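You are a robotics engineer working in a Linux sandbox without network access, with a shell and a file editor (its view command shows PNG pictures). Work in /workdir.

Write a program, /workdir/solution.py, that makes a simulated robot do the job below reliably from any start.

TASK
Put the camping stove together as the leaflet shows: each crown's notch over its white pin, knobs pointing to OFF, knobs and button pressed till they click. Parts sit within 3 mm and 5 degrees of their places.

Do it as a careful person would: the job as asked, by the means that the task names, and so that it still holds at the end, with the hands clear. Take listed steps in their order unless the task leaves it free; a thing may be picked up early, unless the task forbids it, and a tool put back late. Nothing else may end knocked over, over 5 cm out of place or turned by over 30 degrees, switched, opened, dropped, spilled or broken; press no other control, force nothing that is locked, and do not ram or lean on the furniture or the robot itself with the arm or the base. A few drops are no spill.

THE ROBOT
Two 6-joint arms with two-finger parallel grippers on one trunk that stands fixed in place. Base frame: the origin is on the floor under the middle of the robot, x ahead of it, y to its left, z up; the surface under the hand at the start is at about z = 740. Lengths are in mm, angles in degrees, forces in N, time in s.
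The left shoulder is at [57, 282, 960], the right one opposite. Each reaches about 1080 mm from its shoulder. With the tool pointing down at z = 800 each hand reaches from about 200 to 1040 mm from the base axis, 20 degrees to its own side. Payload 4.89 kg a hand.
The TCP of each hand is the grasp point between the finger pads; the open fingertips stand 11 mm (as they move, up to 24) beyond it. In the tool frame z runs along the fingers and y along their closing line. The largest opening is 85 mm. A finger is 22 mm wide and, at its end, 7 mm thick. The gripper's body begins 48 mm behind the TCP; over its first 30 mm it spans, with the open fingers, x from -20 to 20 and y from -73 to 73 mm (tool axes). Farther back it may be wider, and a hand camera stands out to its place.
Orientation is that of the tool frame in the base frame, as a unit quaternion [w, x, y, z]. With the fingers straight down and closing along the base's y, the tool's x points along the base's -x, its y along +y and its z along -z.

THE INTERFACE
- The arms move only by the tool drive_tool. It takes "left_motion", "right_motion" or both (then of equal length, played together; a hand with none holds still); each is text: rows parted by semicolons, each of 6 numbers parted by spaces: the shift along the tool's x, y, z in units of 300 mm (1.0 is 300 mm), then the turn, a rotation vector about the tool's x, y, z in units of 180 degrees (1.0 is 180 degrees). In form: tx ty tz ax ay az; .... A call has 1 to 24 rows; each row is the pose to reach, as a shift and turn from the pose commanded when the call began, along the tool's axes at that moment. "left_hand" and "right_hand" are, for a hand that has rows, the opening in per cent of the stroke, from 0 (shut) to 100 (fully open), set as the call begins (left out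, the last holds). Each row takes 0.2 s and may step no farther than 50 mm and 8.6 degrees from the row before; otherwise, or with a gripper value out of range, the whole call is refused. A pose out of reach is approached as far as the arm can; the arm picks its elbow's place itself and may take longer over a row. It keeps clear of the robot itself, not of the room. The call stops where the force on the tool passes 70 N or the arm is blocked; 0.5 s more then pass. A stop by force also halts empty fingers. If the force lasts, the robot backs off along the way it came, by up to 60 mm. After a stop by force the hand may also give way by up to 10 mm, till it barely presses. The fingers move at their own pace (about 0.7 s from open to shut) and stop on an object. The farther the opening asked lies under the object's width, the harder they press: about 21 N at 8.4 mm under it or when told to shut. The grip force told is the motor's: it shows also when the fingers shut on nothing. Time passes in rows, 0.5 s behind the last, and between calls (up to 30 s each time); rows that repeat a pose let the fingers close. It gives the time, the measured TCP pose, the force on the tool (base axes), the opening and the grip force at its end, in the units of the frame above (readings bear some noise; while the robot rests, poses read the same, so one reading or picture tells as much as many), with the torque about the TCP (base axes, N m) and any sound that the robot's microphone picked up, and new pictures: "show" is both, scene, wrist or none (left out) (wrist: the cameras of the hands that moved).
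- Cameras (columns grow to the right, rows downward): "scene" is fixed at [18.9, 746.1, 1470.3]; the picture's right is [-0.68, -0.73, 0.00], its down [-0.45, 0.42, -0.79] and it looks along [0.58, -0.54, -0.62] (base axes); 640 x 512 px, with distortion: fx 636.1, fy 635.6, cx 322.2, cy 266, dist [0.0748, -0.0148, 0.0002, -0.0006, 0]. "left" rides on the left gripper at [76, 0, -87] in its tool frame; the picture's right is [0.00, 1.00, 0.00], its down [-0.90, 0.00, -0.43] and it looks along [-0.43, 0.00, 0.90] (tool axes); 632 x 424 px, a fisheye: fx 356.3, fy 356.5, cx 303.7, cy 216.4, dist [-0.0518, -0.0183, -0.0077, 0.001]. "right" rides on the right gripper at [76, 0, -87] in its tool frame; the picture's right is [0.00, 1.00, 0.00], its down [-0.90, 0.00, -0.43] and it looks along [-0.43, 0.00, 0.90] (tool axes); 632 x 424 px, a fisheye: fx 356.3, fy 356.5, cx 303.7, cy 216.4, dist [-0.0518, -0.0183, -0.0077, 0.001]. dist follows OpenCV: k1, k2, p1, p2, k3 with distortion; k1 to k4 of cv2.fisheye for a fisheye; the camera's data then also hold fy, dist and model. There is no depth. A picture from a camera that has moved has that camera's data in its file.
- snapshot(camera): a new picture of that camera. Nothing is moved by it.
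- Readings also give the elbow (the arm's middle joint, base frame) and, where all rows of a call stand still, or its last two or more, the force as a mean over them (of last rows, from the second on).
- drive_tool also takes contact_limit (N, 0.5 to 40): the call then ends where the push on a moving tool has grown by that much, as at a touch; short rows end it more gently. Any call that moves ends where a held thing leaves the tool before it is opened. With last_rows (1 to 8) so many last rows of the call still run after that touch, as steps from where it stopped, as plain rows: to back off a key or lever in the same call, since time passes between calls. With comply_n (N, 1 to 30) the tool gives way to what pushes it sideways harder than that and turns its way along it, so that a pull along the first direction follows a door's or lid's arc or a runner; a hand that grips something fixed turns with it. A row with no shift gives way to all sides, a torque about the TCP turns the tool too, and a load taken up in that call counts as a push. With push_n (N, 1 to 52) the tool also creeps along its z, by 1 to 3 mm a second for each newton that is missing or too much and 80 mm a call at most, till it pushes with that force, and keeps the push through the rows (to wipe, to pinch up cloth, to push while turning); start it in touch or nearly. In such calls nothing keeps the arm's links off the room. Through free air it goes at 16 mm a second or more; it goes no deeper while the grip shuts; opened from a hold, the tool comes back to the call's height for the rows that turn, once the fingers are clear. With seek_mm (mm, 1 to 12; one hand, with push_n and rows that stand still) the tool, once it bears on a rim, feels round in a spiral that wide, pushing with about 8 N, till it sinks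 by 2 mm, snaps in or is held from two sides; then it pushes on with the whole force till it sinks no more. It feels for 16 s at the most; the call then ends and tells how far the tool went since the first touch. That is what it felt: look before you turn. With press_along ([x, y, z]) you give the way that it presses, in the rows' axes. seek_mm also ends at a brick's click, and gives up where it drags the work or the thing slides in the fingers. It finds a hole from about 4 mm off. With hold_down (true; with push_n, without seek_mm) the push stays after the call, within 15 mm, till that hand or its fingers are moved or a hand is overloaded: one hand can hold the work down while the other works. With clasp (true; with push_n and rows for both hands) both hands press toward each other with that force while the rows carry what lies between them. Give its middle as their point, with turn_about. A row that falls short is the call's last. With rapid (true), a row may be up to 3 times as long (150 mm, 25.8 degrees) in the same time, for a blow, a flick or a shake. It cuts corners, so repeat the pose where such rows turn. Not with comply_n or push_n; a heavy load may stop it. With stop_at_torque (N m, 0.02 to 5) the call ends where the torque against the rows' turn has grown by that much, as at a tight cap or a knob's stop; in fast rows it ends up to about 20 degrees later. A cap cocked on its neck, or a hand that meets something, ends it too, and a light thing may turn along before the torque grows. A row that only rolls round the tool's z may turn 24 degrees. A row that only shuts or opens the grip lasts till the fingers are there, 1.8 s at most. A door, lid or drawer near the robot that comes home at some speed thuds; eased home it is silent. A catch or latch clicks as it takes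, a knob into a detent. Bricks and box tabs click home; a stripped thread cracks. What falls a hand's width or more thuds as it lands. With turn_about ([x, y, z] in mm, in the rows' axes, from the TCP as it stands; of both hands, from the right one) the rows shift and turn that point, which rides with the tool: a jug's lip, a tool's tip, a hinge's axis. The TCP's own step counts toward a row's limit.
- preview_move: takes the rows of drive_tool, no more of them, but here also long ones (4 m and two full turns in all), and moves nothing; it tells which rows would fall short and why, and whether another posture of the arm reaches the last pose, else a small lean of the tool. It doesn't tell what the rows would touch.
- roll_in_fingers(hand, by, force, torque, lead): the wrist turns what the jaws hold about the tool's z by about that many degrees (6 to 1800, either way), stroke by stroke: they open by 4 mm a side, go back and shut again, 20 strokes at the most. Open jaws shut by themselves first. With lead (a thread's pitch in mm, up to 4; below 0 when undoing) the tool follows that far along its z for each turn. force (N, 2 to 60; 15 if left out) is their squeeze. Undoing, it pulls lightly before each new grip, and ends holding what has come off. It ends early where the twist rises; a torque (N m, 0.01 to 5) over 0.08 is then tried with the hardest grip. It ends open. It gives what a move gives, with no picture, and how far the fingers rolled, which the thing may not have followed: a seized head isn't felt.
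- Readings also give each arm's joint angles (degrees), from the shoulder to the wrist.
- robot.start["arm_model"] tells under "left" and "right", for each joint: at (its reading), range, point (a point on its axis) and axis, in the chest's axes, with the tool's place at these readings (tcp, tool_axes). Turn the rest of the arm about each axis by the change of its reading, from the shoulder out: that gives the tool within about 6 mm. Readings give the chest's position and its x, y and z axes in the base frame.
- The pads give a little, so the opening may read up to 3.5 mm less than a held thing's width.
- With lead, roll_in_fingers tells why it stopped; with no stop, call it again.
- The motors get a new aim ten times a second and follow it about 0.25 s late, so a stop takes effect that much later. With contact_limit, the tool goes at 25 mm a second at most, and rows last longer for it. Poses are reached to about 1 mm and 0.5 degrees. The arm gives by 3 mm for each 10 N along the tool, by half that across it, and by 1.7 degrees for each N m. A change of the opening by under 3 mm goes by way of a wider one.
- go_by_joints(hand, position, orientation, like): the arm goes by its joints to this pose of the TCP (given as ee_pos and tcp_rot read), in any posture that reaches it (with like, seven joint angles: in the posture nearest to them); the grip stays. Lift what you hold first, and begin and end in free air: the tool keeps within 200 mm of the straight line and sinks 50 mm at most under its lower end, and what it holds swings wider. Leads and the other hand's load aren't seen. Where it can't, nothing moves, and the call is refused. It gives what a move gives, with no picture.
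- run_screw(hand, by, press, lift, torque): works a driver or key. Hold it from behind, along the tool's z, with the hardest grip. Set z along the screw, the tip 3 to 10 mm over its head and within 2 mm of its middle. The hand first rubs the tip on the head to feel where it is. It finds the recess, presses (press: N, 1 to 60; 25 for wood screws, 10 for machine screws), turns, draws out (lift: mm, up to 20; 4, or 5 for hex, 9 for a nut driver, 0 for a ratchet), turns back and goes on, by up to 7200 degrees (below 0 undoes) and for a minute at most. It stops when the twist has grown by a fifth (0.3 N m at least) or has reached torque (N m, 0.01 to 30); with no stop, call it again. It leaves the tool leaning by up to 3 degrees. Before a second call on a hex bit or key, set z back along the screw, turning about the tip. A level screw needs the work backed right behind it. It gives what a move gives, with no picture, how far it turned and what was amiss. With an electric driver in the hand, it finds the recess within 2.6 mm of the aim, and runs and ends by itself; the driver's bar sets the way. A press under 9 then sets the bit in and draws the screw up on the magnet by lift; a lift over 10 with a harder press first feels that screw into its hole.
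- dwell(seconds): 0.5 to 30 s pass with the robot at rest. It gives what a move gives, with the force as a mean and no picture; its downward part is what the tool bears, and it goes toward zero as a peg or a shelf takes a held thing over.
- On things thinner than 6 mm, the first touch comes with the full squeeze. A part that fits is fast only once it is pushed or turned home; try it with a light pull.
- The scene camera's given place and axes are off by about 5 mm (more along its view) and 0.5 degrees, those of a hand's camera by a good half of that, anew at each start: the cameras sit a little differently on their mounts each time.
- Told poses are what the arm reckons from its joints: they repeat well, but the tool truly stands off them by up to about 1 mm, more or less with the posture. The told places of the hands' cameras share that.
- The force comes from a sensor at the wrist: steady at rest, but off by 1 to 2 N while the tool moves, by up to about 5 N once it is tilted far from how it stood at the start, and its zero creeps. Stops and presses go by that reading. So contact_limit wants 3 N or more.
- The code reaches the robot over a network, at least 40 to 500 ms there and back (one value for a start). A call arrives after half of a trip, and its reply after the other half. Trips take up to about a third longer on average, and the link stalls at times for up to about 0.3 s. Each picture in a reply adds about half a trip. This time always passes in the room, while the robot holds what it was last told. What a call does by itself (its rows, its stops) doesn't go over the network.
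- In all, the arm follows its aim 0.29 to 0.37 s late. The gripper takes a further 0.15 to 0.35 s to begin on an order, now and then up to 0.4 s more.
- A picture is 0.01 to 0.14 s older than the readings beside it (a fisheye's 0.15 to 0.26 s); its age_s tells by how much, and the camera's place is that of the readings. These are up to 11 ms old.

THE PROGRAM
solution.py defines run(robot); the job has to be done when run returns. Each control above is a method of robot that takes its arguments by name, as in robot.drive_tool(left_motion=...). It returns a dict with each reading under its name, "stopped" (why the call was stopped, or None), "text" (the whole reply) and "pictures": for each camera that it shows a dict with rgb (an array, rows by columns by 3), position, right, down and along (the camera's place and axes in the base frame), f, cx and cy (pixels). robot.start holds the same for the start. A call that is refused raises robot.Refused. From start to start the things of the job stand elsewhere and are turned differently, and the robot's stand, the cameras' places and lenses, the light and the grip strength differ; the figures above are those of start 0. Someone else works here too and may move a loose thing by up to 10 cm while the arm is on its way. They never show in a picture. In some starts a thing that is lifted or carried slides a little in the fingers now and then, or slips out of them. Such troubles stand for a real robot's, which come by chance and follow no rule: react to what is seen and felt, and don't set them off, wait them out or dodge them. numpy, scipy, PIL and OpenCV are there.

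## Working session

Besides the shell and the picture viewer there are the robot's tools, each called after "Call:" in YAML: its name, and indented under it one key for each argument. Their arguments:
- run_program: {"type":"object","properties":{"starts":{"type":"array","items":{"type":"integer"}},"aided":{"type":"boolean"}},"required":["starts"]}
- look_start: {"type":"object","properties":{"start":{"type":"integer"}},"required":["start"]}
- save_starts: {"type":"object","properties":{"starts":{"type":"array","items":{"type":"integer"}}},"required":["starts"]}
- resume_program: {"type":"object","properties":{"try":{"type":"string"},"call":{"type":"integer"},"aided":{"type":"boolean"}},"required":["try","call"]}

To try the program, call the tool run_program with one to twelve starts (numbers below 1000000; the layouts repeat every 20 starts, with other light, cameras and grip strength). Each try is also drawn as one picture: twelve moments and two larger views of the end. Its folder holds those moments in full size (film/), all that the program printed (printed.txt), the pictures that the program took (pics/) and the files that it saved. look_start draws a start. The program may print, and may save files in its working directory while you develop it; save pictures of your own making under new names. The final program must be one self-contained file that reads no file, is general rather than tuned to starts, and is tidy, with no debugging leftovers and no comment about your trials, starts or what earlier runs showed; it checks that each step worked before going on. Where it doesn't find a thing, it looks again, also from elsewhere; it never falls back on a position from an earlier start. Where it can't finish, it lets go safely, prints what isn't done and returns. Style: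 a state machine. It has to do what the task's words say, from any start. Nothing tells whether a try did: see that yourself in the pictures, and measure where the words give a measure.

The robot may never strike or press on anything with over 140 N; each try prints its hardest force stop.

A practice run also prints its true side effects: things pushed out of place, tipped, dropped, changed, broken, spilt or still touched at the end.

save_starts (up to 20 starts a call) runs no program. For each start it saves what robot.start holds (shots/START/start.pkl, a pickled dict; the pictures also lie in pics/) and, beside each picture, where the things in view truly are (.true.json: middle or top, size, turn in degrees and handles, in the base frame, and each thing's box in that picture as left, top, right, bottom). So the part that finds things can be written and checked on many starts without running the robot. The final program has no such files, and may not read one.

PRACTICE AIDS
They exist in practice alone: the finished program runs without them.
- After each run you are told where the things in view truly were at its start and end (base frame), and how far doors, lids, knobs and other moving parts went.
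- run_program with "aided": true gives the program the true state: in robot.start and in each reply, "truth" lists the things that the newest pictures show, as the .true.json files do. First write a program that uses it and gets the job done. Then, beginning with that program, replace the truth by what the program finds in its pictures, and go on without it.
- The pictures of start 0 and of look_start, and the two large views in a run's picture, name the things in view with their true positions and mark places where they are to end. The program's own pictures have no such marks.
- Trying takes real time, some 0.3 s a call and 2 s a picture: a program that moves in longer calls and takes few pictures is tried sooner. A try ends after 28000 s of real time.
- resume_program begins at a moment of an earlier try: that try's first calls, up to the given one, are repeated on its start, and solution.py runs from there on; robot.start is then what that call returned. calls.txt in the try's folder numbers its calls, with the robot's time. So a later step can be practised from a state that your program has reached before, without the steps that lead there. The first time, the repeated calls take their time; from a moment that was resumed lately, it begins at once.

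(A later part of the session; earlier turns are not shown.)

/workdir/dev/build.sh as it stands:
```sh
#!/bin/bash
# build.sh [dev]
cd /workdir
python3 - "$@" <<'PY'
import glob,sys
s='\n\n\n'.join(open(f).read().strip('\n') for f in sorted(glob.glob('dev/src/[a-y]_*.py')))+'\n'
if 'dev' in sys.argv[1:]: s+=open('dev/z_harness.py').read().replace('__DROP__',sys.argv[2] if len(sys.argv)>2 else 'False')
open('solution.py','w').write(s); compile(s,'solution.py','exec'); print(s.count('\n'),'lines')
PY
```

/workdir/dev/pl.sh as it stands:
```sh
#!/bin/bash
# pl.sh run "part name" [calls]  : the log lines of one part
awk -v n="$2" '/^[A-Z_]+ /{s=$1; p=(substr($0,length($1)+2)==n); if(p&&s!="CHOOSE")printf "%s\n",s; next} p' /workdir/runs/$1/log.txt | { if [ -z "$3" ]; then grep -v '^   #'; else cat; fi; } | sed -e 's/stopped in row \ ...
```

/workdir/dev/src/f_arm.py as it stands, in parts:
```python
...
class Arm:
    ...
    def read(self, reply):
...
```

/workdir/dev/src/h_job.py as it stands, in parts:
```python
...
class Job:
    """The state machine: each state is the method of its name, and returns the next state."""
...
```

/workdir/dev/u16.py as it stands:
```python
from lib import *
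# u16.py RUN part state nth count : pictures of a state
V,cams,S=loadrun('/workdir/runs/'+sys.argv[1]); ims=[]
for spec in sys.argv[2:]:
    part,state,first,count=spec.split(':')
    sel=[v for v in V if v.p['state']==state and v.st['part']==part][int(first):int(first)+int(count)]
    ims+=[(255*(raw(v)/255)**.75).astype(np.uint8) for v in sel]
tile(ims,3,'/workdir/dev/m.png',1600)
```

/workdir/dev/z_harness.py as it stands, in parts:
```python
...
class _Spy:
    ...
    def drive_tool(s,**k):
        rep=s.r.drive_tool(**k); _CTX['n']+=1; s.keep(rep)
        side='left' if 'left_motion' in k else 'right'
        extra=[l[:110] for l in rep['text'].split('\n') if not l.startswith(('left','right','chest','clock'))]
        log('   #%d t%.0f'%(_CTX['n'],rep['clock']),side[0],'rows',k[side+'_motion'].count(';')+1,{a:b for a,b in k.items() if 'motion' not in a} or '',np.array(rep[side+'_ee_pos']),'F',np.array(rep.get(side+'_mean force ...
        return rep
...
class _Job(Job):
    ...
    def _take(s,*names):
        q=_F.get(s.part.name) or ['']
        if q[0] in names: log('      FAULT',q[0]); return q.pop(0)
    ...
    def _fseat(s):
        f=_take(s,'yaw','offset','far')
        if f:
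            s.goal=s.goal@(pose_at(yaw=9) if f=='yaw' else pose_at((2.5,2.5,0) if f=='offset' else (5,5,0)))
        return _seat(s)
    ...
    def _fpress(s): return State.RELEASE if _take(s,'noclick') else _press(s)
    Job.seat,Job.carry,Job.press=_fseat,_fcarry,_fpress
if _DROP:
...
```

```bash
cd /workdir/dev; python3 - <<'E'
s=open('z_harness.py').read()
s=s.replace("""        f=_take(s,'yaw','offset','far')
""","""        _CTX['deaf']=bool(_take(s,'deaf'))
        f=_take(s,'yaw','offset','far')
""").replace("    Job.seat,Job.carry,Job.press=","""    _hear=Job.hear
    Job.hear=lambda s,x: None if _CTX.get('deaf') and _CTX['state'] in('seat','press') else _hear(s,x)
    Job.seat,Job.carry,Job.press=""")
open('z_harness.py','w').write(s)
E
bash pl.sh 019_start11 "igniter button" c | head -16 | cut -c1-170; cd ..; bash dev/build.sh dev "{'left knob':['deaf'],'igniter button':['deaf']}"
```

```text
APPROACH  #211 t595 r rows 13 {'right_hand': 45, 'show': 'wrist'} [ 545.8 -108.1 830.3] F [ 0.9 0.4 -0.4] op 39.2 
 examine igniter button [ 545.4 -107.3 740.3] sup 0.94 q 0.87 n 60 err[-0.6 0.7 0.3] yaw 0.0 tilt 0.0/0
GRASP  #212 t596 r rows 1 [ 545.8 -106.8 815.2] F [ 0.2 -0.1 -0.5] op 39.2 
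 #213 t599 r rows 14 {'contact_limit': 5.0} [ 545.7 -107.4 771.3] F [0.2 0.3 0. ] op 39.2 
 #214 t602 r rows 5 {'right_hand': 0.0} [ 545.6 -107.3 771.3] F [ 0. 0.5 -0.1] op 0.0 
 #215 t604 r rows 5 {'right_hand': 45} [ 545.6 -107.4 771.3] F [-0.1 0.6 -0.2] op 38.7 
 #216 t605 r rows 2 [ 545.8 -107.5 830.3] F [ 0. 0.3 -0.5] op 38.7 
SEARCH  #217 t610 r rows 24 {'right_hand': 100.0} [ 546.5 -37.5 1000.5] F [ 0.2 0.1 -0.2] op 85.1 
 #218 t612 r rows 2 {'right_hand': 100.0, 'show': 'wrist'} [546.6 -37.4 999.2] F [0.4 0. 0. ] op 85.1 
 #219 t616 r rows 17 {'right_hand': 100.0, 'show': 'wrist'} [ 478.8 -130.2 1000.2] F [ 0.2 0.3 -0.1] op 85.1 
 #220 t620 r rows 17 {'right_hand': 100.0, 'show': 'wrist'} [ 589.9 -162. 1000.3] F [ 0.3 0.1 -0.1] op 85.1 
 examine igniter button [496.5 -83.4 739.9] sup 0.88 q 0.80 n 156 
 plan left pitch -18 w 21 seating True cost 2.8 lean 18 slant 0 [496.5 -83.4 739.9]
APPROACH  #221 t626 r rows 20 [ 401.2 -540.1 1080.7] F [-0.3 0. -0.4] op 85.1 
 #222 t631 l rows 22 {'left_hand': 45, 'show': 'wrist'} [498.7 -91.2 832.8] F [ 0.3 0. -1.5] op 38.7 
 examine igniter button [496.9 -83.8 740. ] sup 0.93 q 0.78 n 57 err[-0.1 0.2 -0. ] yaw 0.0 tilt 0.0/0
2076 lines
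```

Call:
run_program:
  starts: [7]
  aided: true

```text
start 7: the program ran to its end; ended at 691 s after 256 calls; force stops 0; side effects: none; picture: runs/020_start7/film.png
truly, at the start (base frame, mm): camping stove middle [635.0, 114.0, 782.0], turned -91.0 degrees; drip dish middle [854.0, 490.0, 748.0], turned 104.0 degrees; pan support middle [503.0, 526.0, 765.0], turned 94.0 degrees; large burner crown middle [420.0, 317.0, 750.0], turned 17.0 degrees; large burner cover middle [436.0, 204.0, 747.0], turned -58.0 degrees; drip dish middle [706.0, -253.0, 748.0], turned -178.0 degrees; pan support middle [515.0, -263.0, 765.0], turned -73.0 degrees; small burner crown middle [434.0, -77.0, 750.0], turned 106.0 degrees; small burner cover middle [677.0, 502.0, 747.0], turned 118.0 degrees; stove knob middle [681.0, 394.0, 753.0], turned 122.0 degrees; stove knob middle [805.0, -165.0, 753.0], turned 141.0 degrees; igniter button middle [721.0, -119.0, 749.0], turned 122.0 degrees; sprouting dome middle [593.0, 710.0, 758.0], turned 90.0 degrees; stove leaflet middle [892.0, 130.0, 873.0], turned -90.0 degrees; lamp post middle [708.0, 745.0, 831.0], turned -90.0 degrees; sprouting dome middle [518.0, 710.0, 758.0], turned 90.0 degrees
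truly, at the end (base frame, mm): camping stove middle [635.0, 114.0, 782.0], turned -91.0 degrees; drip dish middle [663.0, 208.0, 810.0], turned 88.0 degrees; pan support middle [663.0, 208.0, 827.0], turned 89.0 degrees; large burner crown middle [663.0, 209.0, 817.0], turned -92.0 degrees; large burner cover middle [662.0, 209.0, 829.0], turned -60.0 degrees; drip dish middle [658.0, 18.0, 810.0], turned -150.0 degrees; pan support middle [658.0, 18.0, 827.0], turned -91.0 degrees; small burner crown middle [658.0, 19.0, 817.0], turned -92.0 degrees; small burner cover middle [658.0, 18.0, 829.0], turned 71.0 degrees; stove knob middle [542.0, 211.0, 817.0], turned -91.0 degrees; stove knob middle [538.0, 21.0, 817.0], turned -91.0 degrees; igniter button middle [540.0, 116.0, 813.0], turned 130.0 degrees; sprouting dome middle [518.0, 710.0, 758.0], turned 90.0 degrees; sprouting dome middle [593.0, 710.0, 758.0], turned 90.0 degrees
The stove is put together.
calls 256 {'search': 1, 'study': 0, 'approach': 14, 'grasp': 14, 'align': 13, 'set_down': 0}
```

```bash
cd /workdir/dev; python3 sm.py '020*'; bash pl.sh 020_start7 "left knob" c | grep -v stove_in | cut -c1-150 | sed -n '12,42p'; cd ..; bash dev/build.sh dev "['left pan support','right pan support','left knob','right knob','igniter button']"
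```

```text
020_start7 left knob: agcls[deaf]prkPkPkagc(heard: pop)lsprk; igniter button: ag?agcls[deaf]prkPkPkagc(heard: pop)lsprkRF
SEAT  FAULT deaf
 #134 t397 l rows 3 [543.2 211. 866.7] F [ 0.3 -0.1 0.2] op 11.9 
 #135 t400 l rows 14 {'contact_limit': 5.0} [542.8 211.1 844. ] F [ 1.4 -0.5 -1.9] op 11.9 ['heard: snap', 'touch@14
 #136 t402 l rows 3 [542.8 211.1 844. ] F [ 2.2 -0.5 -2.7] op 11.9 
PRESS  #137 t404 l rows 5 [542.8 211.1 844. ] F [0.1 0.2 3.1] op 11.9 
 #138 t405 l rows 5 [542.8 211.1 843.9] F [-1.1 0.6 8.4] op 11.9 
 #139 t407 l rows 5 [542.7 211.1 843.9] F [-2.4 1. 13.4] op 11.9 
 #140 t409 l rows 5 [542.7 211.1 843.9] F [-3.3 1.4 18.2] op 11.9 
RELEASE  left -0.4 [-3.6 1.5 18. ]
 #141 t410 l rows 2 [542.7 211.1 843.9] F [0.8 0.6 0.8] op 11.9 
 #142 t412 l rows 5 {'left_hand': 30} [542.7 211.1 843.9] F [0.2 0.3 0.3] op 25.9 
 #143 t414 l rows 7 {'show': 'wrist'} [542.4 211.3 903.4] F [-0.1 0. -0.3] op 25.9 
 inspect left knob 1 sup 0.99 q 0.94 n 170 [ 0.4 -0.2 -0.7 -0.4 0.3 0.2] err[ 0.7 -0.3 -0.7] yaw 0.8 tilt 0.5/0
PUSH  #144 t417 l rows 4 {'left_hand': 0.0, 'show': 'wrist'} [543.8 211. 914.6] F [ 0.1 -0. -0.4] op 0.0 
 #145 t419 l rows 7 [544.3 211. 867.9] F [ 0.4 -0.1 0.2] op 0.0 
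 #146 t421 l rows 11 {'contact_limit': 5.0} [543.9 211. 855.5] F [-0.3 -0.3 1.2] op 0.0 ['touch@9
 #147 t423 l rows 5 [543.9 211.1 855.4] F [-1. 0.2 5.2] op 0.0 
 #148 t424 l rows 5 [544. 211.2 855.4] F [-1.8 0.7 10.1] op 0.0 
 #149 t426 l rows 5 [544.2 211.5 855.4] F [-3.1 1.5 14.9] op 0.0 
 #150 t428 l rows 4 [543.5 210.7 908.8] F [ 0.6 0. -0.7] op 0.0 
 #151 t430 l rows 5 {'left_hand': 50.0, 'show': 'wrist'} [543.6 210.8 908.8] F [ 0.3 -0.1 -0.5] op 42.3 
 inspect left knob 1 sup 0.98 q 0.92 n 172 [ 0.4 -0.2 -0.9 -0.4 0.2 0.7] err[ 0.7 -0.3 -0.9] yaw 1.3 tilt 0.4/0
PUSH  #152 t432 l rows 4 {'left_hand': 0.0, 'show': 'wrist'} [543.4 210.9 914.9] F [ 0.2 0. -0.6] op 0.0 
 #153 t435 l rows 7 [543.8 210.7 867. ] F [0.3 0.3 0.2] op 0.0 
 #154 t437 l rows 11 {'contact_limit': 5.0} [543.9 210.8 855.3] F [ 0.2 -0.5 1.1] op 0.0 ['touch@9
 #155 t439 l rows 5 [543.9 210.8 855.2] F [-0.9 0.4 5.2] op 0.0 
 #156 t440 l rows 5 [543.9 210.8 855.2] F [-2.2 0.8 10.2] op 0.0 
 #157 t442 l rows 5 [543.8 210.8 855.2] F [-3.1 1. 15.3] op 0.0 
 #158 t444 l rows 4 [543.6 210.6 908.6] F [ 0.3 0.2 -0.4] op 0.0 
 #159 t446 l rows 5 {'left_hand': 50.0, 'show': 'wrist'} [543.6 210.6 908.5] F [ 0.2 -0.2 -0.2] op 42.3 
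 inspect left knob 1 sup 0.92 q 0.87 n 160 [ 0.1 -0. 0.1 -0.1 -0.3 0.2] err[ 0.4 -0.1 0.1] yaw 0.8 tilt 0.4/0
2076 lines
```

Call:
run_program:
  starts: [14,15,16,18]
  aided: true

```text
start 14: the program ran to its end; ended at 1472 s after 384 calls; force stops 0; side effects: none; picture: runs/021_start14/film.png
truly, at the start (base frame, mm): camping stove middle [535.0, 140.0, 782.0], turned 173.0 degrees; drip dish middle [762.0, 456.0, 748.0], turned 93.0 degrees; pan support middle [559.0, 584.0, 765.0], turned -171.0 degrees; large burner crown middle [519.0, 385.0, 750.0], turned -38.0 degrees; large burner cover middle [587.0, -107.0, 747.0], turned 145.0 degrees; drip dish middle [826.0, -275.0, 748.0], turned -3.0 degrees; pan support middle [624.0, -271.0, 765.0], turned -68.0 degrees; small burner crown middle [414.0, -118.0, 750.0], turned 19.0 degrees; small burner cover middle [653.0, 428.0, 747.0], turned 106.0 degrees; stove knob middle [370.0, 360.0, 753.0], turned -69.0 degrees; stove knob middle [790.0, -116.0, 753.0], turned 36.0 degrees; igniter button middle [713.0, -110.0, 749.0], turned -55.0 degrees; lamp post middle [708.0, 745.0, 831.0], turned -90.0 degrees; sprouting dome middle [593.0, 710.0, 758.0], turned 90.0 degrees; sprouting dome middle [518.0, 710.0, 758.0], turned 90.0 degrees; post block middle [708.0, 745.0, 758.0], turned -90.0 degrees
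truly, at the end (base frame, mm): camping stove middle [535.0, 140.0, 782.0], turned 173.0 degrees; drip dish middle [437.0, 127.0, 810.0], turned 58.0 degrees; pan support middle [439.0, 126.0, 827.0], turned 83.0 degrees; large burner crown middle [626.0, 103.0, 817.0], turned 173.0 degrees; large burner cover middle [626.0, 103.0, 829.0], turned 154.0 degrees; drip dish middle [626.0, 103.0, 810.0], turned 26.0 degrees; pan support middle [626.0, 103.0, 827.0], turned -7.0 degrees; small burner crown middle [437.0, 127.0, 817.0], turned 172.0 degrees; small burner cover middle [437.0, 127.0, 829.0], turned 69.0 degrees; stove knob middle [453.0, 246.0, 817.0], turned 173.0 degrees; stove knob middle [641.0, 222.0, 817.0], turned 173.0 degrees; igniter button middle [547.0, 234.0, 813.0], turned -24.0 degrees; sprouting dome middle [518.0, 710.0, 758.0], turned 90.0 degrees; sprouting dome middle [593.0, 710.0, 758.0], turned 90.0 degrees
The stove is put together.
calls 384 {'search': 10, 'study': 9, 'approach': 23, 'grasp': 23, 'align': 12, 'set_down': 4}

start 15: the program ran to its end; ended at 3071 s after 588 calls; force stops 0; side effects: none; picture: runs/021_start15/film.png
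truly, at the start (base frame, mm): camping stove middle [680.0, 13.0, 782.0], turned -92.0 degrees; drip dish middle [902.0, 355.0, 748.0], turned -29.0 degrees; pan support middle [556.0, 445.0, 765.0], turned -55.0 degrees; large burner crown middle [596.0, 255.0, 750.0], turned 94.0 degrees; large burner cover middle [667.0, -232.0, 747.0], turned 108.0 degrees; drip dish middle [889.0, -403.0, 748.0], turned 99.0 degrees; pan support middle [528.0, -366.0, 765.0], turned 116.0 degrees; small burner crown middle [423.0, -150.0, 750.0], turned -48.0 degrees; small burner cover middle [692.0, 400.0, 747.0], turned 91.0 degrees; stove knob middle [708.0, 277.0, 753.0], turned 53.0 degrees; stove knob middle [804.0, -253.0, 753.0], turned -55.0 degrees; igniter button middle [864.0, -299.0, 749.0], turned -112.0 degrees
truly, at the end (base frame, mm): camping stove middle [680.0, 13.0, 782.0], turned -92.0 degrees; drip dish middle [708.0, 108.0, 810.0], turned -46.0 degrees; pan support middle [399.0, 260.0, 765.0], turned -90.0 degrees; large burner crown middle [708.0, 108.0, 817.0], turned -91.0 degrees; large burner cover middle [708.0, 108.0, 829.0], turned 151.0 degrees; drip dish middle [702.0, -82.0, 810.0], turned 126.0 degrees; pan support middle [708.0, 108.0, 827.0], turned 178.0 degrees; small burner crown middle [701.0, -82.0, 817.0], turned -91.0 degrees; small burner cover middle [702.0, -82.0, 829.0], turned 45.0 degrees; stove knob middle [588.0, 111.0, 817.0], turned -92.0 degrees; stove knob middle [710.0, -96.0, 849.0], turned -70.0 degrees; igniter button middle [585.0, 16.0, 813.0], turned -80.0 degrees; sprouting dome middle [568.0, 610.0, 758.0], turned 90.0 degrees; sprouting dome middle [643.0, 610.0, 758.0], turned 90.0 degrees
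The stove is put together.
calls 588 {'search': 24, 'study': 24, 'approach': 21, 'grasp': 21, 'align': 10, 'set_down': 1}

start 16: the program ran to its end; ended at 1892 s after 602 calls; force stops 0; side effects: none; picture: runs/021_start16/film.png
truly, at the start (base frame, mm): camping stove middle [635.0, 150.0, 782.0], turned -90.0 degrees; drip dish middle [761.0, 619.0, 748.0], turned -42.0 degrees; pan support middle [541.0, 604.0, 765.0], turned -85.0 degrees; large burner crown middle [418.0, 160.0, 750.0], turned 160.0 degrees; large burner cover middle [343.0, 26.0, 747.0], turned 65.0 degrees; drip dish middle [655.0, -212.0, 748.0], turned -93.0 degrees; pan support middle [391.0, -242.0, 765.0], turned -143.0 degrees; small burner crown middle [591.0, -108.0, 750.0], turned -52.0 degrees; small burner cover middle [801.0, 458.0, 747.0], turned 172.0 degrees; stove knob middle [519.0, 387.0, 753.0], turned -115.0 degrees; stove knob middle [685.0, -95.0, 753.0], turned 144.0 degrees; igniter button middle [801.0, -232.0, 749.0], turned 155.0 degrees
truly, at the end (base frame, mm): camping stove middle [635.0, 150.0, 782.0], turned -90.0 degrees; drip dish middle [661.0, 245.0, 810.0], turned -71.0 degrees; pan support middle [661.0, 245.0, 827.0], turned -90.0 degrees; large burner crown middle [660.0, 245.0, 817.0], turned -90.0 degrees; large burner cover middle [661.0, 245.0, 829.0], turned 94.0 degrees; drip dish middle [659.0, 55.0, 810.0], turned -78.0 degrees; pan support middle [660.0, 55.0, 827.0], turned -90.0 degrees; small burner crown middle [659.0, 55.0, 817.0], turned -91.0 degrees; small burner cover middle [658.0, 55.0, 829.0], turned 142.0 degrees; stove knob middle [539.0, 56.0, 817.0], turned -91.0 degrees; stove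 knob middle [608.0, -16.0, 815.0], turned -150.0 degrees; igniter button middle [581.0, -175.0, 749.0], turned -30.0 degrees; sprouting dome middle [518.0, 760.0, 758.0], turned 90.0 degrees; sprouting dome middle [593.0, 760.0, 758.0], turned 90.0 degrees; sprouting dome middle [518.0, 835.0, 758.0], turned 90.0 degrees
Can't go on in SEARCH: Refused('row 1 steps farther than a row can; nothing moved')
The stove is put together.
calls 601 {'search': 5, 'study': 5, 'approach': 21, 'grasp': 21, 'align': 33, 'set_down': 7}

start 18: the program ran to its end; ended at 1264 s after 360 calls; force stops 0; side effects: none; picture: runs/021_start18/film.png
truly, at the start (base frame, mm): camping stove middle [567.0, -5.0, 782.0], turned 2.0 degrees; drip dish middle [793.0, 490.0, 748.0], turned -114.0 degrees; pan support middle [392.0, 369.0, 765.0], turned -95.0 degrees; large burner crown middle [700.0, 196.0, 750.0], turned -70.0 degrees; large burner cover middle [778.0, -212.0, 747.0], turned 55.0 degrees; drip dish middle [792.0, -423.0, 748.0], turned 127.0 degrees; pan support middle [611.0, -392.0, 765.0], turned 71.0 degrees; small burner crown middle [541.0, -202.0, 750.0], turned -142.0 degrees; small burner cover middle [887.0, 354.0, 747.0], turned 150.0 degrees; stove knob middle [762.0, 295.0, 753.0], turned 37.0 degrees; stove knob middle [616.0, -241.0, 753.0], turned 120.0 degrees; igniter button middle [939.0, -243.0, 749.0], turned 15.0 degrees; sprouting dome middle [568.0, 610.0, 758.0], turned 90.0 degrees
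truly, at the end (base frame, mm): camping stove middle [567.0, -5.0, 782.0], turned 2.0 degrees; drip dish middle [661.0, 24.0, 810.0], turned -159.0 degrees; pan support middle [471.0, 17.0, 827.0], turned -178.0 degrees; large burner crown middle [472.0, 17.0, 817.0], turned 2.0 degrees; large burner cover middle [472.0, 17.0, 829.0], turned 87.0 degrees; drip dish middle [472.0, 17.0, 810.0], turned 174.0 degrees; pan support middle [661.0, 24.0, 827.0], turned -178.0 degrees; small burner crown middle [662.0, 24.0, 817.0], turned 2.0 degrees; small burner cover middle [662.0, 24.0, 829.0], turned 120.0 degrees; stove knob middle [665.0, -97.0, 817.0], turned 2.0 degrees; stove knob middle [476.0, -103.0, 817.0], turned 2.0 degrees; igniter button middle [571.0, -100.0, 813.0], turned 20.0 degrees; sprouting dome middle [568.0, 610.0, 758.0], turned 90.0 degrees; sprouting dome middle [568.0, 685.0, 758.0], turned 90.0 degrees; sprouting dome middle [643.0, 610.0, 758.0], turned 90.0 degrees; sprouting dome middle [643.0, 685.0, 758.0], turned 90.0 degrees
The stove is put together.
calls 360 {'search': 8, 'study': 7, 'approach': 21, 'grasp': 21, 'align': 12, 'set_down': 4}
```

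```bash
cd /workdir/dev; python3 sm.py '021*'
```

```text
021_start14 left drip dish: agc(STOP#24)(LOST)?y(t0/0)agclsrk; right drip dish: ag?agclsrk; large crown: agc(STOP#73)(LOST)?y(t1/0)agclsrk; left pan support: agc(LOST)?y(t0/0)agclsrk; right pan support: agc(LOST)?y(t11/11)agcdrkagclsrk; left knob: agc(heard: thud)(LOST)?y(t0/0)agcl(B)cdrkagclsprk; right knob: agc(heard: thud)(LOST)?y(t10/0)(t174/0)agcdr?y(t102/0)(t127/126)agcdr?y(t1/0)agclsprk; igniter button: agc(heard: thud)(LOST)?y(t2/0)agclsprkRF
021_start15 large crown: agclsrkagclsrk; left pan support: agc(LOST)?y(t163/17)?y(t163/17)?y(t163/17)?y(t174/17)?y(t0/0)agc(STOP#185)(LOST)?y(t0/0)agclsrk; right pan support: ?y(t31/31)agc(LOST)?y(t38/38)agc(LOST)(STOP#248)?y(t39/39)agc(LOST)(STOP#264)?y(t37/39)agc(STOP#279)(LOST)?y(t37/37)agcdrkagc(STOP#307)(LOST)?y(t0/0)F(SKIP); left knob: agc(LOST)?y(t93/0)(t97/0)?y(t64/0)(t122/0)?y(t178/0)ag(STOP#379)(STOP#380)?y(t1/0)agclsprk; right knob: ?y(t121/0)(t122/0)?y(t121/0)(t100/0)?y(t95/0)?y(t6/0)(t2/0)?y(t87/0)(t2/0)?y(t92/0)(t3/0)?y(t121/0)(t122/0)F(SKIP); igniter button: agc(heard: thud)(LOST)?y(t1/0)agclsprkRF
021_start16 left pan support: agc(LOST)?y(t0/0)agclsrk; right pan support: agc(LOST)?y(t0/0)agclsrk; left knob: agc(LOST)?y(t8/0)(t127/126)agcdr?F(SKIP); right knob: agc(LOST)?y(t1/0)agclsprk; igniter button: agc(heard: thud)(LOST)?y(t1/180)agclsp(M13.6)lsp(M15.0)lsp(M14.9)lsp(M15.0)(B)cdrkagclsp(M14.6)lsp(M14.8)lsp(M14.8)lsp(M14.7)(B)cdrkagclsp(M14.8)lsp(M15.0)lsp(M15.0)lsp(M15.0)(B)cdrkagclsp(M14.7)lsp(M14.9)lsp(M14.8)lsp(M14.6)(B)cdrkagclsp(M14.7)lsp(M15.1)lsp(M14.6)lsp(M14.8)(B)cdrkagclsp(M14.3)lsp(M14.6)lsp(M14.6)lsp(M14.9)(B)cdrkF(SKIP)
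021_start18 right drip dish: ag?agclsrk; small crown: agcls(M6.2)lsrk; left pan support: agc(LOST)?y(t0/0)agclsrk; right pan support: agc(LOST)?y(t16/16)agcdrkagclsrk; left knob: agc(heard: thud)(LOST)?y(t6/0)agcdrkagclsprk; right knob: agc(LOST)?y(t90/88)agcdr?y(t1/0)agclsprk; igniter button: agc(LOST)?y(t89/88)agcdr?y(t1/0)agclsprkRF
```

```bash
cd /workdir/dev; bash pl.sh 021_start16 "left knob" c | cut -c1-170 | tail -22; echo; bash pl.sh 021_start15 "large crown" | grep -v stove_in | cut -c1-170; echo;  bash pl.sh 021_start15 "right pan support" c | grep -v stove_in | cut -c1-170 | grep -v "hand': 100" | head -70
```

```text
 examine knob [675.1 434.2 739.9] sup 0.27 q 0.23 n 145 
 study 4 sup 0.73 q 0.67 n 387 at [ 49.6 282.4 -49.6] tilt 127 TRUE (array([ 0.1, 0.3, -0.7]), 126)
 cpu 29
 plan left pitch 70 w 35.5 seating False cost 6.8 lean 57 slant 25 [668.9 424.9 760.6]
 cpu 3
APPROACH  #182 t680 l rows 24 {'left_hand': 56, 'show': 'wrist'} [713.2 479.9 800.5] F [-2.3 -3.2 1.7] op 48.5 
 examine knob [669.3 425.1 760.6] sup 0.63 q 0.56 n 81 err[-7.7 -6.9 29.6] yaw -2.6 tilt 126.9/126
GRASP  #183 t681 l rows 1 [706.6 470.9 791.5] F [-2. -2.4 1.3] op 48.5 
 #184 t684 l rows 14 {'contact_limit': 5.0} [682.4 440.7 768.5] F [-1.7 -2.8 1.1] op 48.5 
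 #185 t686 l rows 5 {'left_hand': 0.0} [682.4 440.7 768.5] F [-1.6 -2.9 1.2] op 35.1 
CARRY  #186 t688 l rows 4 [682.2 440.6 827.7] F [-2. -3.4 0.9] op 35.1 
 #187 t694 l rows 24 [337.3 287.8 901.3] F [0.5 2.5 0.6] op 35.1 
 #188 t696 l rows 6 [337.1 288.8 824.7] F [0.7 1.9 0.2] op 35.1 
SET_DOWN  #189 t701 l rows 24 {'contact_limit': 5.0} [337.2 288.9 765.6] F [0.2 2.5 0.6] op 35.1 ['touch@22
 #190 t702 l rows 3 [337.3 288.9 765.8] F [0.2 2.4 0.5] op 35.1 
RELEASE  left 0.5 [-0.5 0.4 0.3]
 #191 t703 l rows 2 [337.3 288.9 765.7] F [0.3 2.3 0.5] op 35.1 
 #192 t705 l rows 5 {'left_hand': 57} [337.3 288.9 765.7] F [0.2 2.3 0.6] op 48.8 
 #193 t708 l rows 7 {'show': 'wrist'} [337.2 288.9 825.5] F [-0. 2.3 0.3] op 49.2 
SEARCH  #194 t710 l rows 24 {'left_hand': 100.0} [342. 304.2 860.7] F [ 0.5 1.7 -0.1] op 85.1 
FINISH  SKIPPED


APPROACH  examine large crown [595.9 254.8 740.6] sup 0.92 q 0.58 n 297 err[-0.1 -0.2 0.6] yaw 0.3 tilt 0.1/0
GRASP CARRY ALIGN  hold sup 0.54 q 0.43 n 152 slid [ 0.2 -0.1 0.5 -0.5 -0.3 0.8] err[0.5 0.2 0.8] yaw -0.2 tilt 1.0/1
 hold sup 0.50 q 0.41 n 138 slid [ 0.7 -0. 0.8 -0.3 -0.6 0.8] err[-0.3 -0.2 0.5] yaw 4.7 tilt 0.6/0
SEAT RELEASE  left -0.9 [0.2 0.7 1.1]
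 inspect large crown 1 sup 0.66 q 0.61 n 211 [-0.3 0.1 -0.5 0.8 0. -5.3] err[-0.7 -0.9 -0.5] yaw -1.0 tilt 0.8/0
 inspect large crown 3 sup 0.80 q 0.76 n 738 [-0.1 -0. -0.8 0. -0.5 -5.2] err[-0.5 -1. -0.7] yaw -0.9 tilt 0.5/0
 plan right pitch 0 w 57.0 seating True cost 0.0 lean 0 slant 0 [707.5 107. 806.3]
APPROACH  examine large crown [707.8 107.9 807. ] sup 0.76 q 0.70 n 243 err[-0.2 -0.1 0. ] yaw -0.7 tilt 0.0/0
GRASP CARRY ALIGN  hold sup 0.50 q 0.33 n 141 slid [ 0.3 0. 0. -0.4 0. -2.7] err[ 0.1 -0. 0.3] yaw 1.4 tilt 0.8/1
 hold sup 0.51 q 0.34 n 143 slid [ 0.3 -0. 0. -0.5 -0.1 -0.9] err[ 0.7 -0.5 -0.3] yaw 0.2 tilt 0.3/0
SEAT RELEASE  left -0.4 [0. 0.2 0.8]
 inspect large crown 1 sup 0.79 q 0.73 n 252 [ 0.1 0.2 -0.6 0.1 -0.3 0.4] err[-0.3 -0.9 -0.5] yaw -0.3 tilt 0.3/0
 plan right pitch 0 w 45.0 seating True cost 0.3 lean 0 slant 0 [ 422.8 -149.2 738.4]


SEARCH  #209 t1003 r rows 19 [ 401.8 -541.3 1079.7] F [-0.1 -1.1 0.2] op 18.8 
 #214 t1022 l rows 10 [ 400.4 540.3 1079.9] F [-0.6 -1. 0.1] op 85.1 
 examine pan support [708.5 108. 802.2] sup 0.77 q 0.61 n 607 
 examine igniter button [ 865.5 -299.9 739.7] sup 0.93 q 0.82 n 199 
 examine knob [ 804.6 -254.1 739.8] sup 0.95 q 0.87 n 462 
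 cpu 16
STUDY  #219 t1057 r rows 10 [ 399.7 -540.2 1080.2] F [ 0.8 -0.5 0.1] op 85.1 
 examine pan support [708.2 107.7 802.5] sup 0.81 q 0.72 n 438 
 study 4 sup 0.78 q 0.57 n 1486 at [ 36.8 250.1 -7.1] tilt 31 TRUE (array([ 0.9, -1. , -0.1]), 31)
 cpu 34
 plan left pitch 0 w 4.8 seating False cost 1.2 lean 31 slant 0 [713.5 249.3 773.9]
APPROACH  #225 t1112 l rows 20 {'left_hand': 28, 'show': 'wrist'} [683.4 293.9 890.4] F [ 0.1 -0.5 -0.5] op 24.4 
 examine pan support [713.3 249.2 774. ] sup 0.73 q 0.48 n 267 err[ 0.3 -13.8 38. ] yaw 2.5 tilt 31.2/31
GRASP  #226 t1114 l rows 1 [683.1 286.7 877.2] F [ 1. -0.5 0.4] op 24.4 
 #227 t1118 l rows 14 {'contact_limit': 5.0} [683.5 263.5 838.7] F [ 0.6 -0.5 -0.1] op 24.4 
 #228 t1121 l rows 5 {'left_hand': 0.0} [683.5 263.6 838.7] F [ 0.3 -0.1 -0.2] op 5.0 
CARRY  #229 t1122 l rows 4 [683.6 264. 898.7] F [ 0.5 -0.7 -3.2] op 5.0 
 #230 t1126 l rows 11 [498.3 180.9 949.6] F [ 0.4 -0.9 -2.8] op 5.0 
 #231 t1127 l rows 3 {'left_hand': 15} [473.7 97.9 949.8] F [-0.4 -0.5 1.3] op 12.9 
 DROPPED at [-171.3 64.4 81.5]
 #232 t1130 l rows 5 {'left_hand': 0.0} [473.6 98. 949.8] F [-0.5 -0. 0.4] op 0.0 
 LOST
 #233 t1132 l rows 4 [473.2 98.1 980.6] F [-0.3 -0.1 0.5] op 0.0 
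 examine pan support [708.1 107.2 802.4] sup 0.73 q 0.61 n 338 
 cpu 6
 study 4 sup 0.89 q 0.84 n 1614 at [-169.9 109.6 -3.6] tilt 38 TRUE (array([ 0.2, -0.4, -0.6]), 38)
 cpu 35
 plan right pitch 0 w 4.8 seating False cost 0.4 lean 38 slant 0 [518.2 127.1 779. ]
APPROACH  #242 t1210 l rows 20 [ 398.3 539.1 1079.9] F [-0.1 -0.9 0.5] op 85.1 
 #243 t1217 r rows 22 {'right_hand': 28, 'show': 'wrist'} [413.6 115.3 853.9] F [ 0.3 -2.1 -0.3] op 24.4 
 examine pan support [518.2 127.2 778.7] sup 0.85 q 0.73 n 308 err[15.2 -0.8 50.7] yaw 0.3 tilt 37.7/38
GRASP  #244 t1218 r rows 1 [424.5 115.6 841.9] F [ 0. -2.5 0.1] op 24.4 
 #245 t1222 r rows 14 {'contact_limit': 5.0} [452.1 114.4 807.1] F [-0.1 -1.7 -0.2] op 24.4 
 #246 t1225 r rows 5 {'right_hand': 0.0} [452. 114.4 807.1] F [-0.3 -1.8 0.3] op 5.0 
CARRY  #247 t1226 r rows 4 [451.9 114.8 867.5] F [ 0.2 -2. -0.3] op 0.0 
 LOST
 #248 t1228 r rows 4 [452.2 114.9 867.2] F [-0.2 -1.8 0.1] op 0.0 ['stopped in row 1 (right hand): the held thing left the tool; the commanded pose is now the measured on
SEARCH  #249 t1232 r rows 19 [ 399.6 -540.5 1078.3] F [ 0. -1.1 0.7] op 0.0 
 examine pan support [708.1 108. 802. ] sup 0.75 q 0.64 n 300 
 cpu 9
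 study 4 sup 0.88 q 0.83 n 1623 at [-166.9 103.6 -2.3] tilt 39 TRUE (array([-0. , -0.6, -0.3]), 39)
 cpu 39
 plan right pitch 0 w 4.8 seating False cost 0.4 lean 39 slant 0 [521.5 121. 780.7]
APPROACH  #258 t1314 l rows 20 [ 400.7 540.6 1079.7] F [-0.1 -0.9 1.1] op 85.1 
 #259 t1320 r rows 22 {'right_hand': 28, 'show': 'wrist'} [418.6 109.6 854.2] F [ 0.2 -1.8 -0.3] op 24.1 
 examine pan support [521.3 121. 780.2] sup 0.88 q 0.76 n 315 err[15.3 -1. 52.2] yaw 0.3 tilt 39.4/39
GRASP  #260 t1322 r rows 1 [425.4 108.3 841.6] F [-0.4 -1.4 -0.2] op 24.1 
 #261 t1326 r rows 14 {'contact_limit': 5.0} [454.9 107.9 806.5] F [-0.5 -2.3 -0.7] op 24.1 
 #262 t1328 r rows 5 {'right_hand': 0.0} [454.9 107.9 806.4] F [-0.4 -2.6 -0.5] op 5.0 
CARRY  #263 t1330 r rows 4 [455. 107.9 865.8] F [-0.2 -2. -1.2] op 0.0 
 LOST
 #264 t1331 r rows 4 [455.5 108. 866.3] F [-0.4 -1.7 -0.1] op 0.0 ['stopped in row 1 (right hand): the held thing left the tool; the commanded pose is now the measured on
SEARCH  #265 t1336 r rows 19 [ 399.8 -539.9 1079.5] F [-0.1 -1.2 0.1] op 0.0 
 examine pan support [708.2 107.4 802.2] sup 0.72 q 0.63 n 424 
 cpu 11
 study 4 sup 0.89 q 0.84 n 1679 at [-170.1 98.9 -3.6] tilt 37 TRUE (array([-3.4, -5.1, -1.5]), 39)
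 cpu 34
 plan right pitch 0 w 4.8 seating False cost 0.3 lean 37 slant 0 [517.5 116.4 779. ]
APPROACH  #274 t1420 l rows 20 [ 400.1 540.1 1078.5] F [ 0.2 -1. 0.9] op 85.1 
 #275 t1426 r rows 22 {'right_hand': 28, 'show': 'wrist'} [417.5 102.1 853.9] F [ 0.2 -1.7 -0.3] op 24.1 
 examine pan support [517.7 116.3 779.1] sup 0.86 q 0.73 n 301 err[15.7 -0.7 49.1] yaw -0.4 tilt 37.4/37
GRASP  #276 t1428 r rows 1 [424.9 102.8 844. ] F [ 0.7 -1.5 0. ] op 24.1 
 #277 t1431 r rows 14 {'contact_limit': 5.0} [451.4 102. 807.5] F [ 0.4 -2.2 -0.4] op 24.1 
 #278 t1434 r rows 5 {'right_hand': 0.0} [451.4 101.9 807.5] F [ 0. -2.5 -0.3] op 5.0 
CARRY  #279 t1436 r rows 4 [452.3 102.4 867.9] F [ 0.5 -1.4 -0.6] op 0.0 ['stopped in row 4 (right hand): the held thing left the tool; the commanded pose is now the meas
 #280 t1438 r rows 5 {'show': 'wrist'} [452.3 102.3 867.8] F [ 0.6 -1.8 -0.7] op 0.0 
 LOST
 #281 t1440 r rows 4 [452.1 102.1 897.7] F [ 0.4 -2. -0.5] op 0.0 
SEARCH  #282 t1445 r rows 19 [ 399.9 -539.8 1079.7] F [ 0.5 -0.5 0.1] op 0.0 
 examine pan support [708.1 107.6 802.3] sup 0.76 q 0.64 n 443 
```

```bash
cd /workdir/dev; ls /workdir/runs | tr '\n' ' '; echo; for d in /workdir/runs/0{09,10,11,12,13,14,15,16,17,18,19,20,21}_*; do [ -f $d/log.txt ] && awk -v d=$(basename $d) '/^[A-Z_]+ /{st=$1; p=substr($0,length($1)+2); if($1=="CARRY"){drop=0; last=""}} /DROPPED/{drop=1} /^   #/{ if(st=="CARRY"||st=="ALIGN"||st=="SEAT") last=last " | " $1 " " $4 " " $5 " op" gensub(/.* op ([0-9.]+).*/,"\\1",1) gensub(/.*stopped in (row [0-9]+).*/," \\1",1,($0~/stopped/)?$0:"")} /LOST/{if(!drop) print d,p,st,last}' $d/log.txt 2>/dev/null; done | cut -c1-220; grep -h "grip_force" -r /workdir/runs/021_start15/calls.txt | head -3; sed -n 246,248p /workdir/runs/021_start15/calls.txt | cut -c1-400
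```

```text
002_start1 003_start3 004_start3 005_start3 006_start3 007_start20 007_start21 007_start22 007_start23 007_start24 007_start25 007_start26 007_start27 007_start28 007_start29 008_start30 008_start31 008_start32 008_start33 008_start34 008_start35 008_start36 008_start37 008_start38 008_start39 009_start20 009_start3 010_start21 010_start22 010_start24 010_start25 010_start26 010_start28 011_start11 011_start12 011_start19 011_start2 011_start24 011_start4 011_start5 011_start9 012_start10 012_start6 012_start7 012_start8 013_start13 013_start14 013_start15 013_start16 013_start17 013_start18 014_start40 014_start41 014_start43 014_start46 015_start43 016_start13 016_start14 017_start12 017_start17 017_start3 017_start43 017_start5 017_start9 018_start11 018_start5 019_start11 019_start5 020_start7 021_start14 021_start15 021_start16 021_start18 
010_start24 left pan support CARRY  | #107 rows 4 op0.0 row 4 | #108 rows 5 op0.0
010_start26 right pan support CARRY  | #152 rows 4 op0.0
011_start11 large crown CARRY  | #50 rows 4 op57.6 | #51 rows 19 op0.0 row 13 | #52 rows 5 op0.0
013_start14 left drip dish CARRY  | #35 rows 4 op0.0
013_start15 large crown CARRY  | #68 rows 4 op5.0 row 4 | #69 rows 5 op0.0
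013_start15 large crown CARRY  | #79 rows 4 op5.0 row 4 | #80 rows 5 op0.0
017_start17 right pan support CARRY  | #120 rows 4 op4.8 | #121 rows 19 op0.0 row 14 | #122 rows 5 op0.0
021_start14 left drip dish CARRY  | #23 rows 4 op4.1 | #24 rows 22 op0.0 row 8 | #25 rows 5 op0.0
021_start14 large crown CARRY  | #73 rows 4 op0.0 row 4 | #74 rows 5 op0.0
021_start15 left pan support CARRY  | #184 rows 4 op5.0 | #185 rows 23 op0.0 row 10 | #186 rows 5 op0.0
021_start15 right pan support CARRY  | #247 rows 4 op0.0
021_start15 right pan support CARRY  | #263 rows 4 op0.0
021_start15 right pan support CARRY  | #279 rows 4 op0.0 row 4 | #280 rows 5 op0.0
021_start15 right pan support CARRY  | #307 rows 4 op0.0 row 4 | #308 rows 5 op0.0
246 1224.6 s drive_tool
247 1226.5 s drive_tool
248 1227.7 s drive_tool
```

```bash
cd /workdir/dev; OMP_NUM_THREADS=1 python3 u16.py 021_start15 "right pan support:approach:1:3" "large crown:carry:0:1" "large crown:align:0:1" "right pan support:carry:0:1"
```

```text
(no output)
```

View /workdir/dev/m.png

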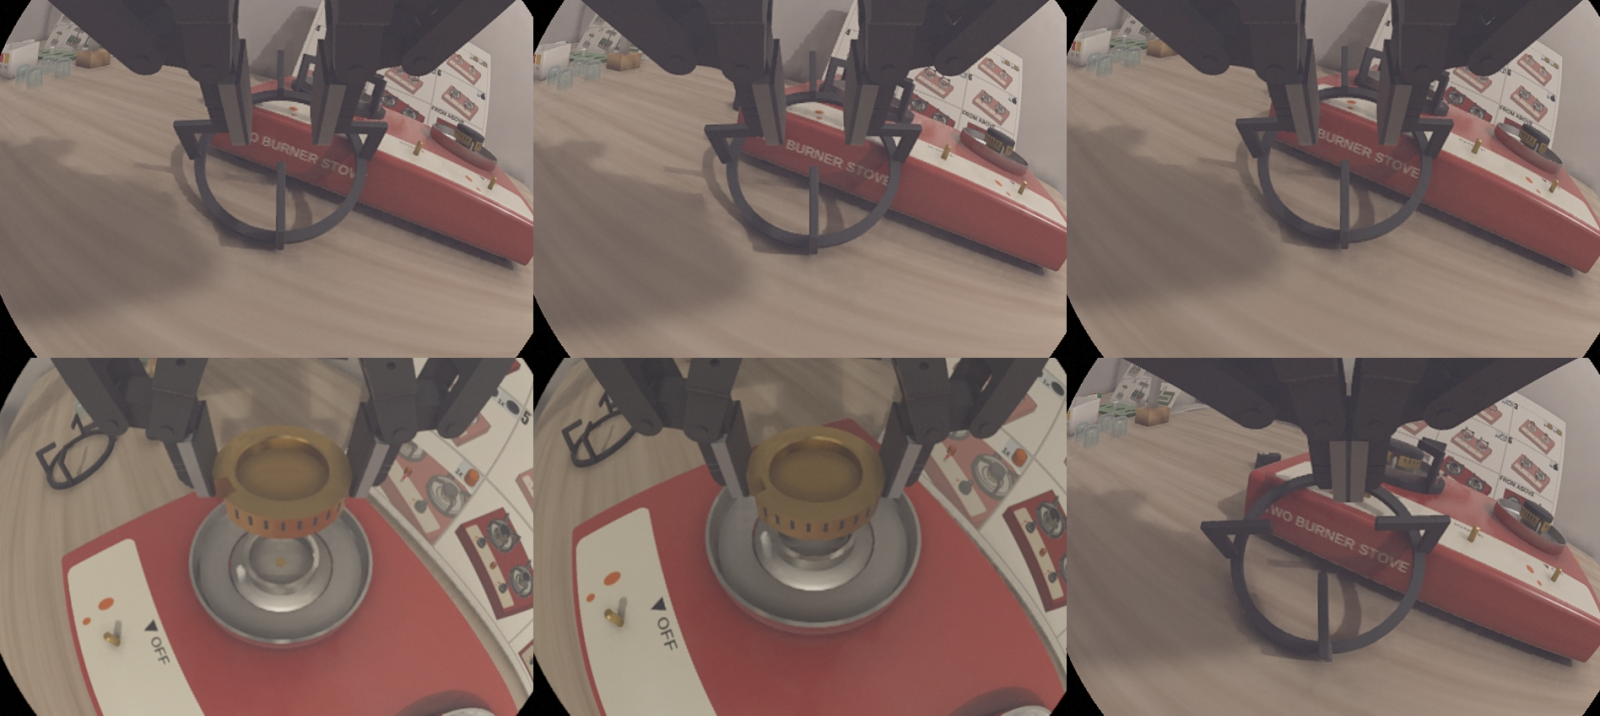

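```bash
cd /workdir; cat > solution.py <<'E'
import numpy as np
from scipy.spatial.transform import Rotation
def run(robot):
    r=robot.start
    R=Rotation.from_quat(np.roll(r['right_tcp_rot'],-1)).as_matrix()
    print({k:r[k] for k in r if 'grip' in k or 'opening' in k})
    for i in range(8):
        d=R.T@np.array([0,0,6.])/300
        r=robot.drive_tool(right_motion=';'.join('%f %f %f 0 0 0'%tuple(d*k) for k in (.5,1,1,1)),show='wrist')
        t=[t for t in r['truth'] if t['name']=='pan support']
        print(r['right_ee_pos'],r['right_opening'],r['right_grip_force'],r['right_ft_force'],r['right_moment'],r['stopped'],[(x['centre'],x['tilt']) for x in t])
E
```

```text
(no output)
```

Call:
resume_program:
  try: "021_start15"
  call: 246
  aided: true

```text
start 15: the program ran to its end; ended at 1241 s after 8 calls; force stops 0; side effects: stove support0 is still touched; picture: runs/022_start15/film.png
truly, at the start (base frame, mm): camping stove middle [680.0, 13.0, 782.0], turned -92.0 degrees; drip dish middle [902.0, 355.0, 748.0], turned -29.0 degrees; pan support middle [556.0, 445.0, 765.0], turned -55.0 degrees; large burner crown middle [596.0, 255.0, 750.0], turned 94.0 degrees; large burner cover middle [667.0, -232.0, 747.0], turned 108.0 degrees; drip dish middle [889.0, -403.0, 748.0], turned 99.0 degrees; pan support middle [528.0, -366.0, 765.0], turned 116.0 degrees; small burner crown middle [423.0, -150.0, 750.0], turned -48.0 degrees; small burner cover middle [692.0, 400.0, 747.0], turned 91.0 degrees; stove knob middle [708.0, 277.0, 753.0], turned 53.0 degrees; stove knob middle [804.0, -253.0, 753.0], turned -55.0 degrees; igniter button middle [864.0, -299.0, 749.0], turned -112.0 degrees
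truly, at the end (base frame, mm): camping stove middle [680.0, 13.0, 782.0], turned -92.0 degrees; drip dish middle [708.0, 108.0, 810.0], turned -46.0 degrees; pan support middle [503.0, 128.0, 846.0], turned -110.0 degrees; large burner crown middle [708.0, 108.0, 817.0], turned -91.0 degrees; large burner cover middle [708.0, 108.0, 829.0], turned 151.0 degrees; drip dish middle [702.0, -82.0, 810.0], turned 126.0 degrees; pan support middle [708.0, 108.0, 827.0], turned 178.0 degrees; small burner crown middle [701.0, -82.0, 817.0], turned -91.0 degrees; small burner cover middle [702.0, -82.0, 829.0], turned 45.0 degrees; stove knob middle [709.0, 278.0, 753.0], turned 54.0 degrees; stove knob middle [804.0, -253.0, 753.0], turned -55.0 degrees; igniter button middle [864.0, -299.0, 749.0], turned -112.0 degrees; sprouting dome middle [568.0, 610.0, 758.0], turned 90.0 degrees; sprouting dome middle [568.0, 685.0, 758.0], turned 90.0 degrees; sprouting dome middle [643.0, 610.0, 758.0], turned 90.0 degrees; sprouting dome middle [643.0, 685.0, 758.0], turned 90.0 degrees
{'left_opening': 85.1, 'left_grip_force': 0.1, 'right_opening': 5.0, 'right_grip_force': 22.3}
[451.9, 113.9, 812.1] 5.0 22.3 [0.3, -2.1, -3.9] [0.21, 0.06, 0.23] None [([503.0, 127.0, 803.0], 37), ([708.0, 108.0, 827.0], 0)]
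[451.9, 114.5, 819.2] 5.0 22.3 [-0.1, -1.6, -3.6] [0.16, 0.04, 0.19] None [([503.0, 128.0, 811.0], 38), ([708.0, 108.0, 827.0], 0)]
[451.9, 114.4, 824.6] 5.0 21.6 [-0.1, -2.2, -3.0] [0.21, 0.08, 0.24] None [([503.0, 128.0, 816.0], 38), ([708.0, 108.0, 827.0], 0)]
[452.4, 114.5, 830.6] 5.0 21.1 [0.1, -2.1, -2.8] [0.2, 0.13, 0.23] None [([503.0, 128.0, 822.0], 38), ([708.0, 108.0, 827.0], 0)]
[452.0, 114.6, 836.8] 5.0 21.9 [-0.1, -2.0, -3.1] [0.2, 0.08, 0.22] None [([503.0, 128.0, 829.0], 38), ([708.0, 108.0, 827.0], 0)]
[452.3, 114.8, 842.7] 5.0 21.9 [0.2, -1.7, -3.2] [0.17, 0.11, 0.2] None [([503.0, 128.0, 834.0], 38), ([708.0, 108.0, 827.0], 0)]
[452.4, 114.7, 848.6] 5.0 21.6 [0.9, -2.1, -2.6] [0.21, 0.23, 0.22] None [([504.0, 128.0, 840.0], 38), ([708.0, 108.0, 827.0], 0)]
[451.8, 114.6, 854.6] 5.0 22.0 [0.2, -1.9, -3.3] [0.18, 0.1, 0.2] None [([503.0, 128.0, 846.0], 38), ([708.0, 108.0, 827.0], 0)]
```

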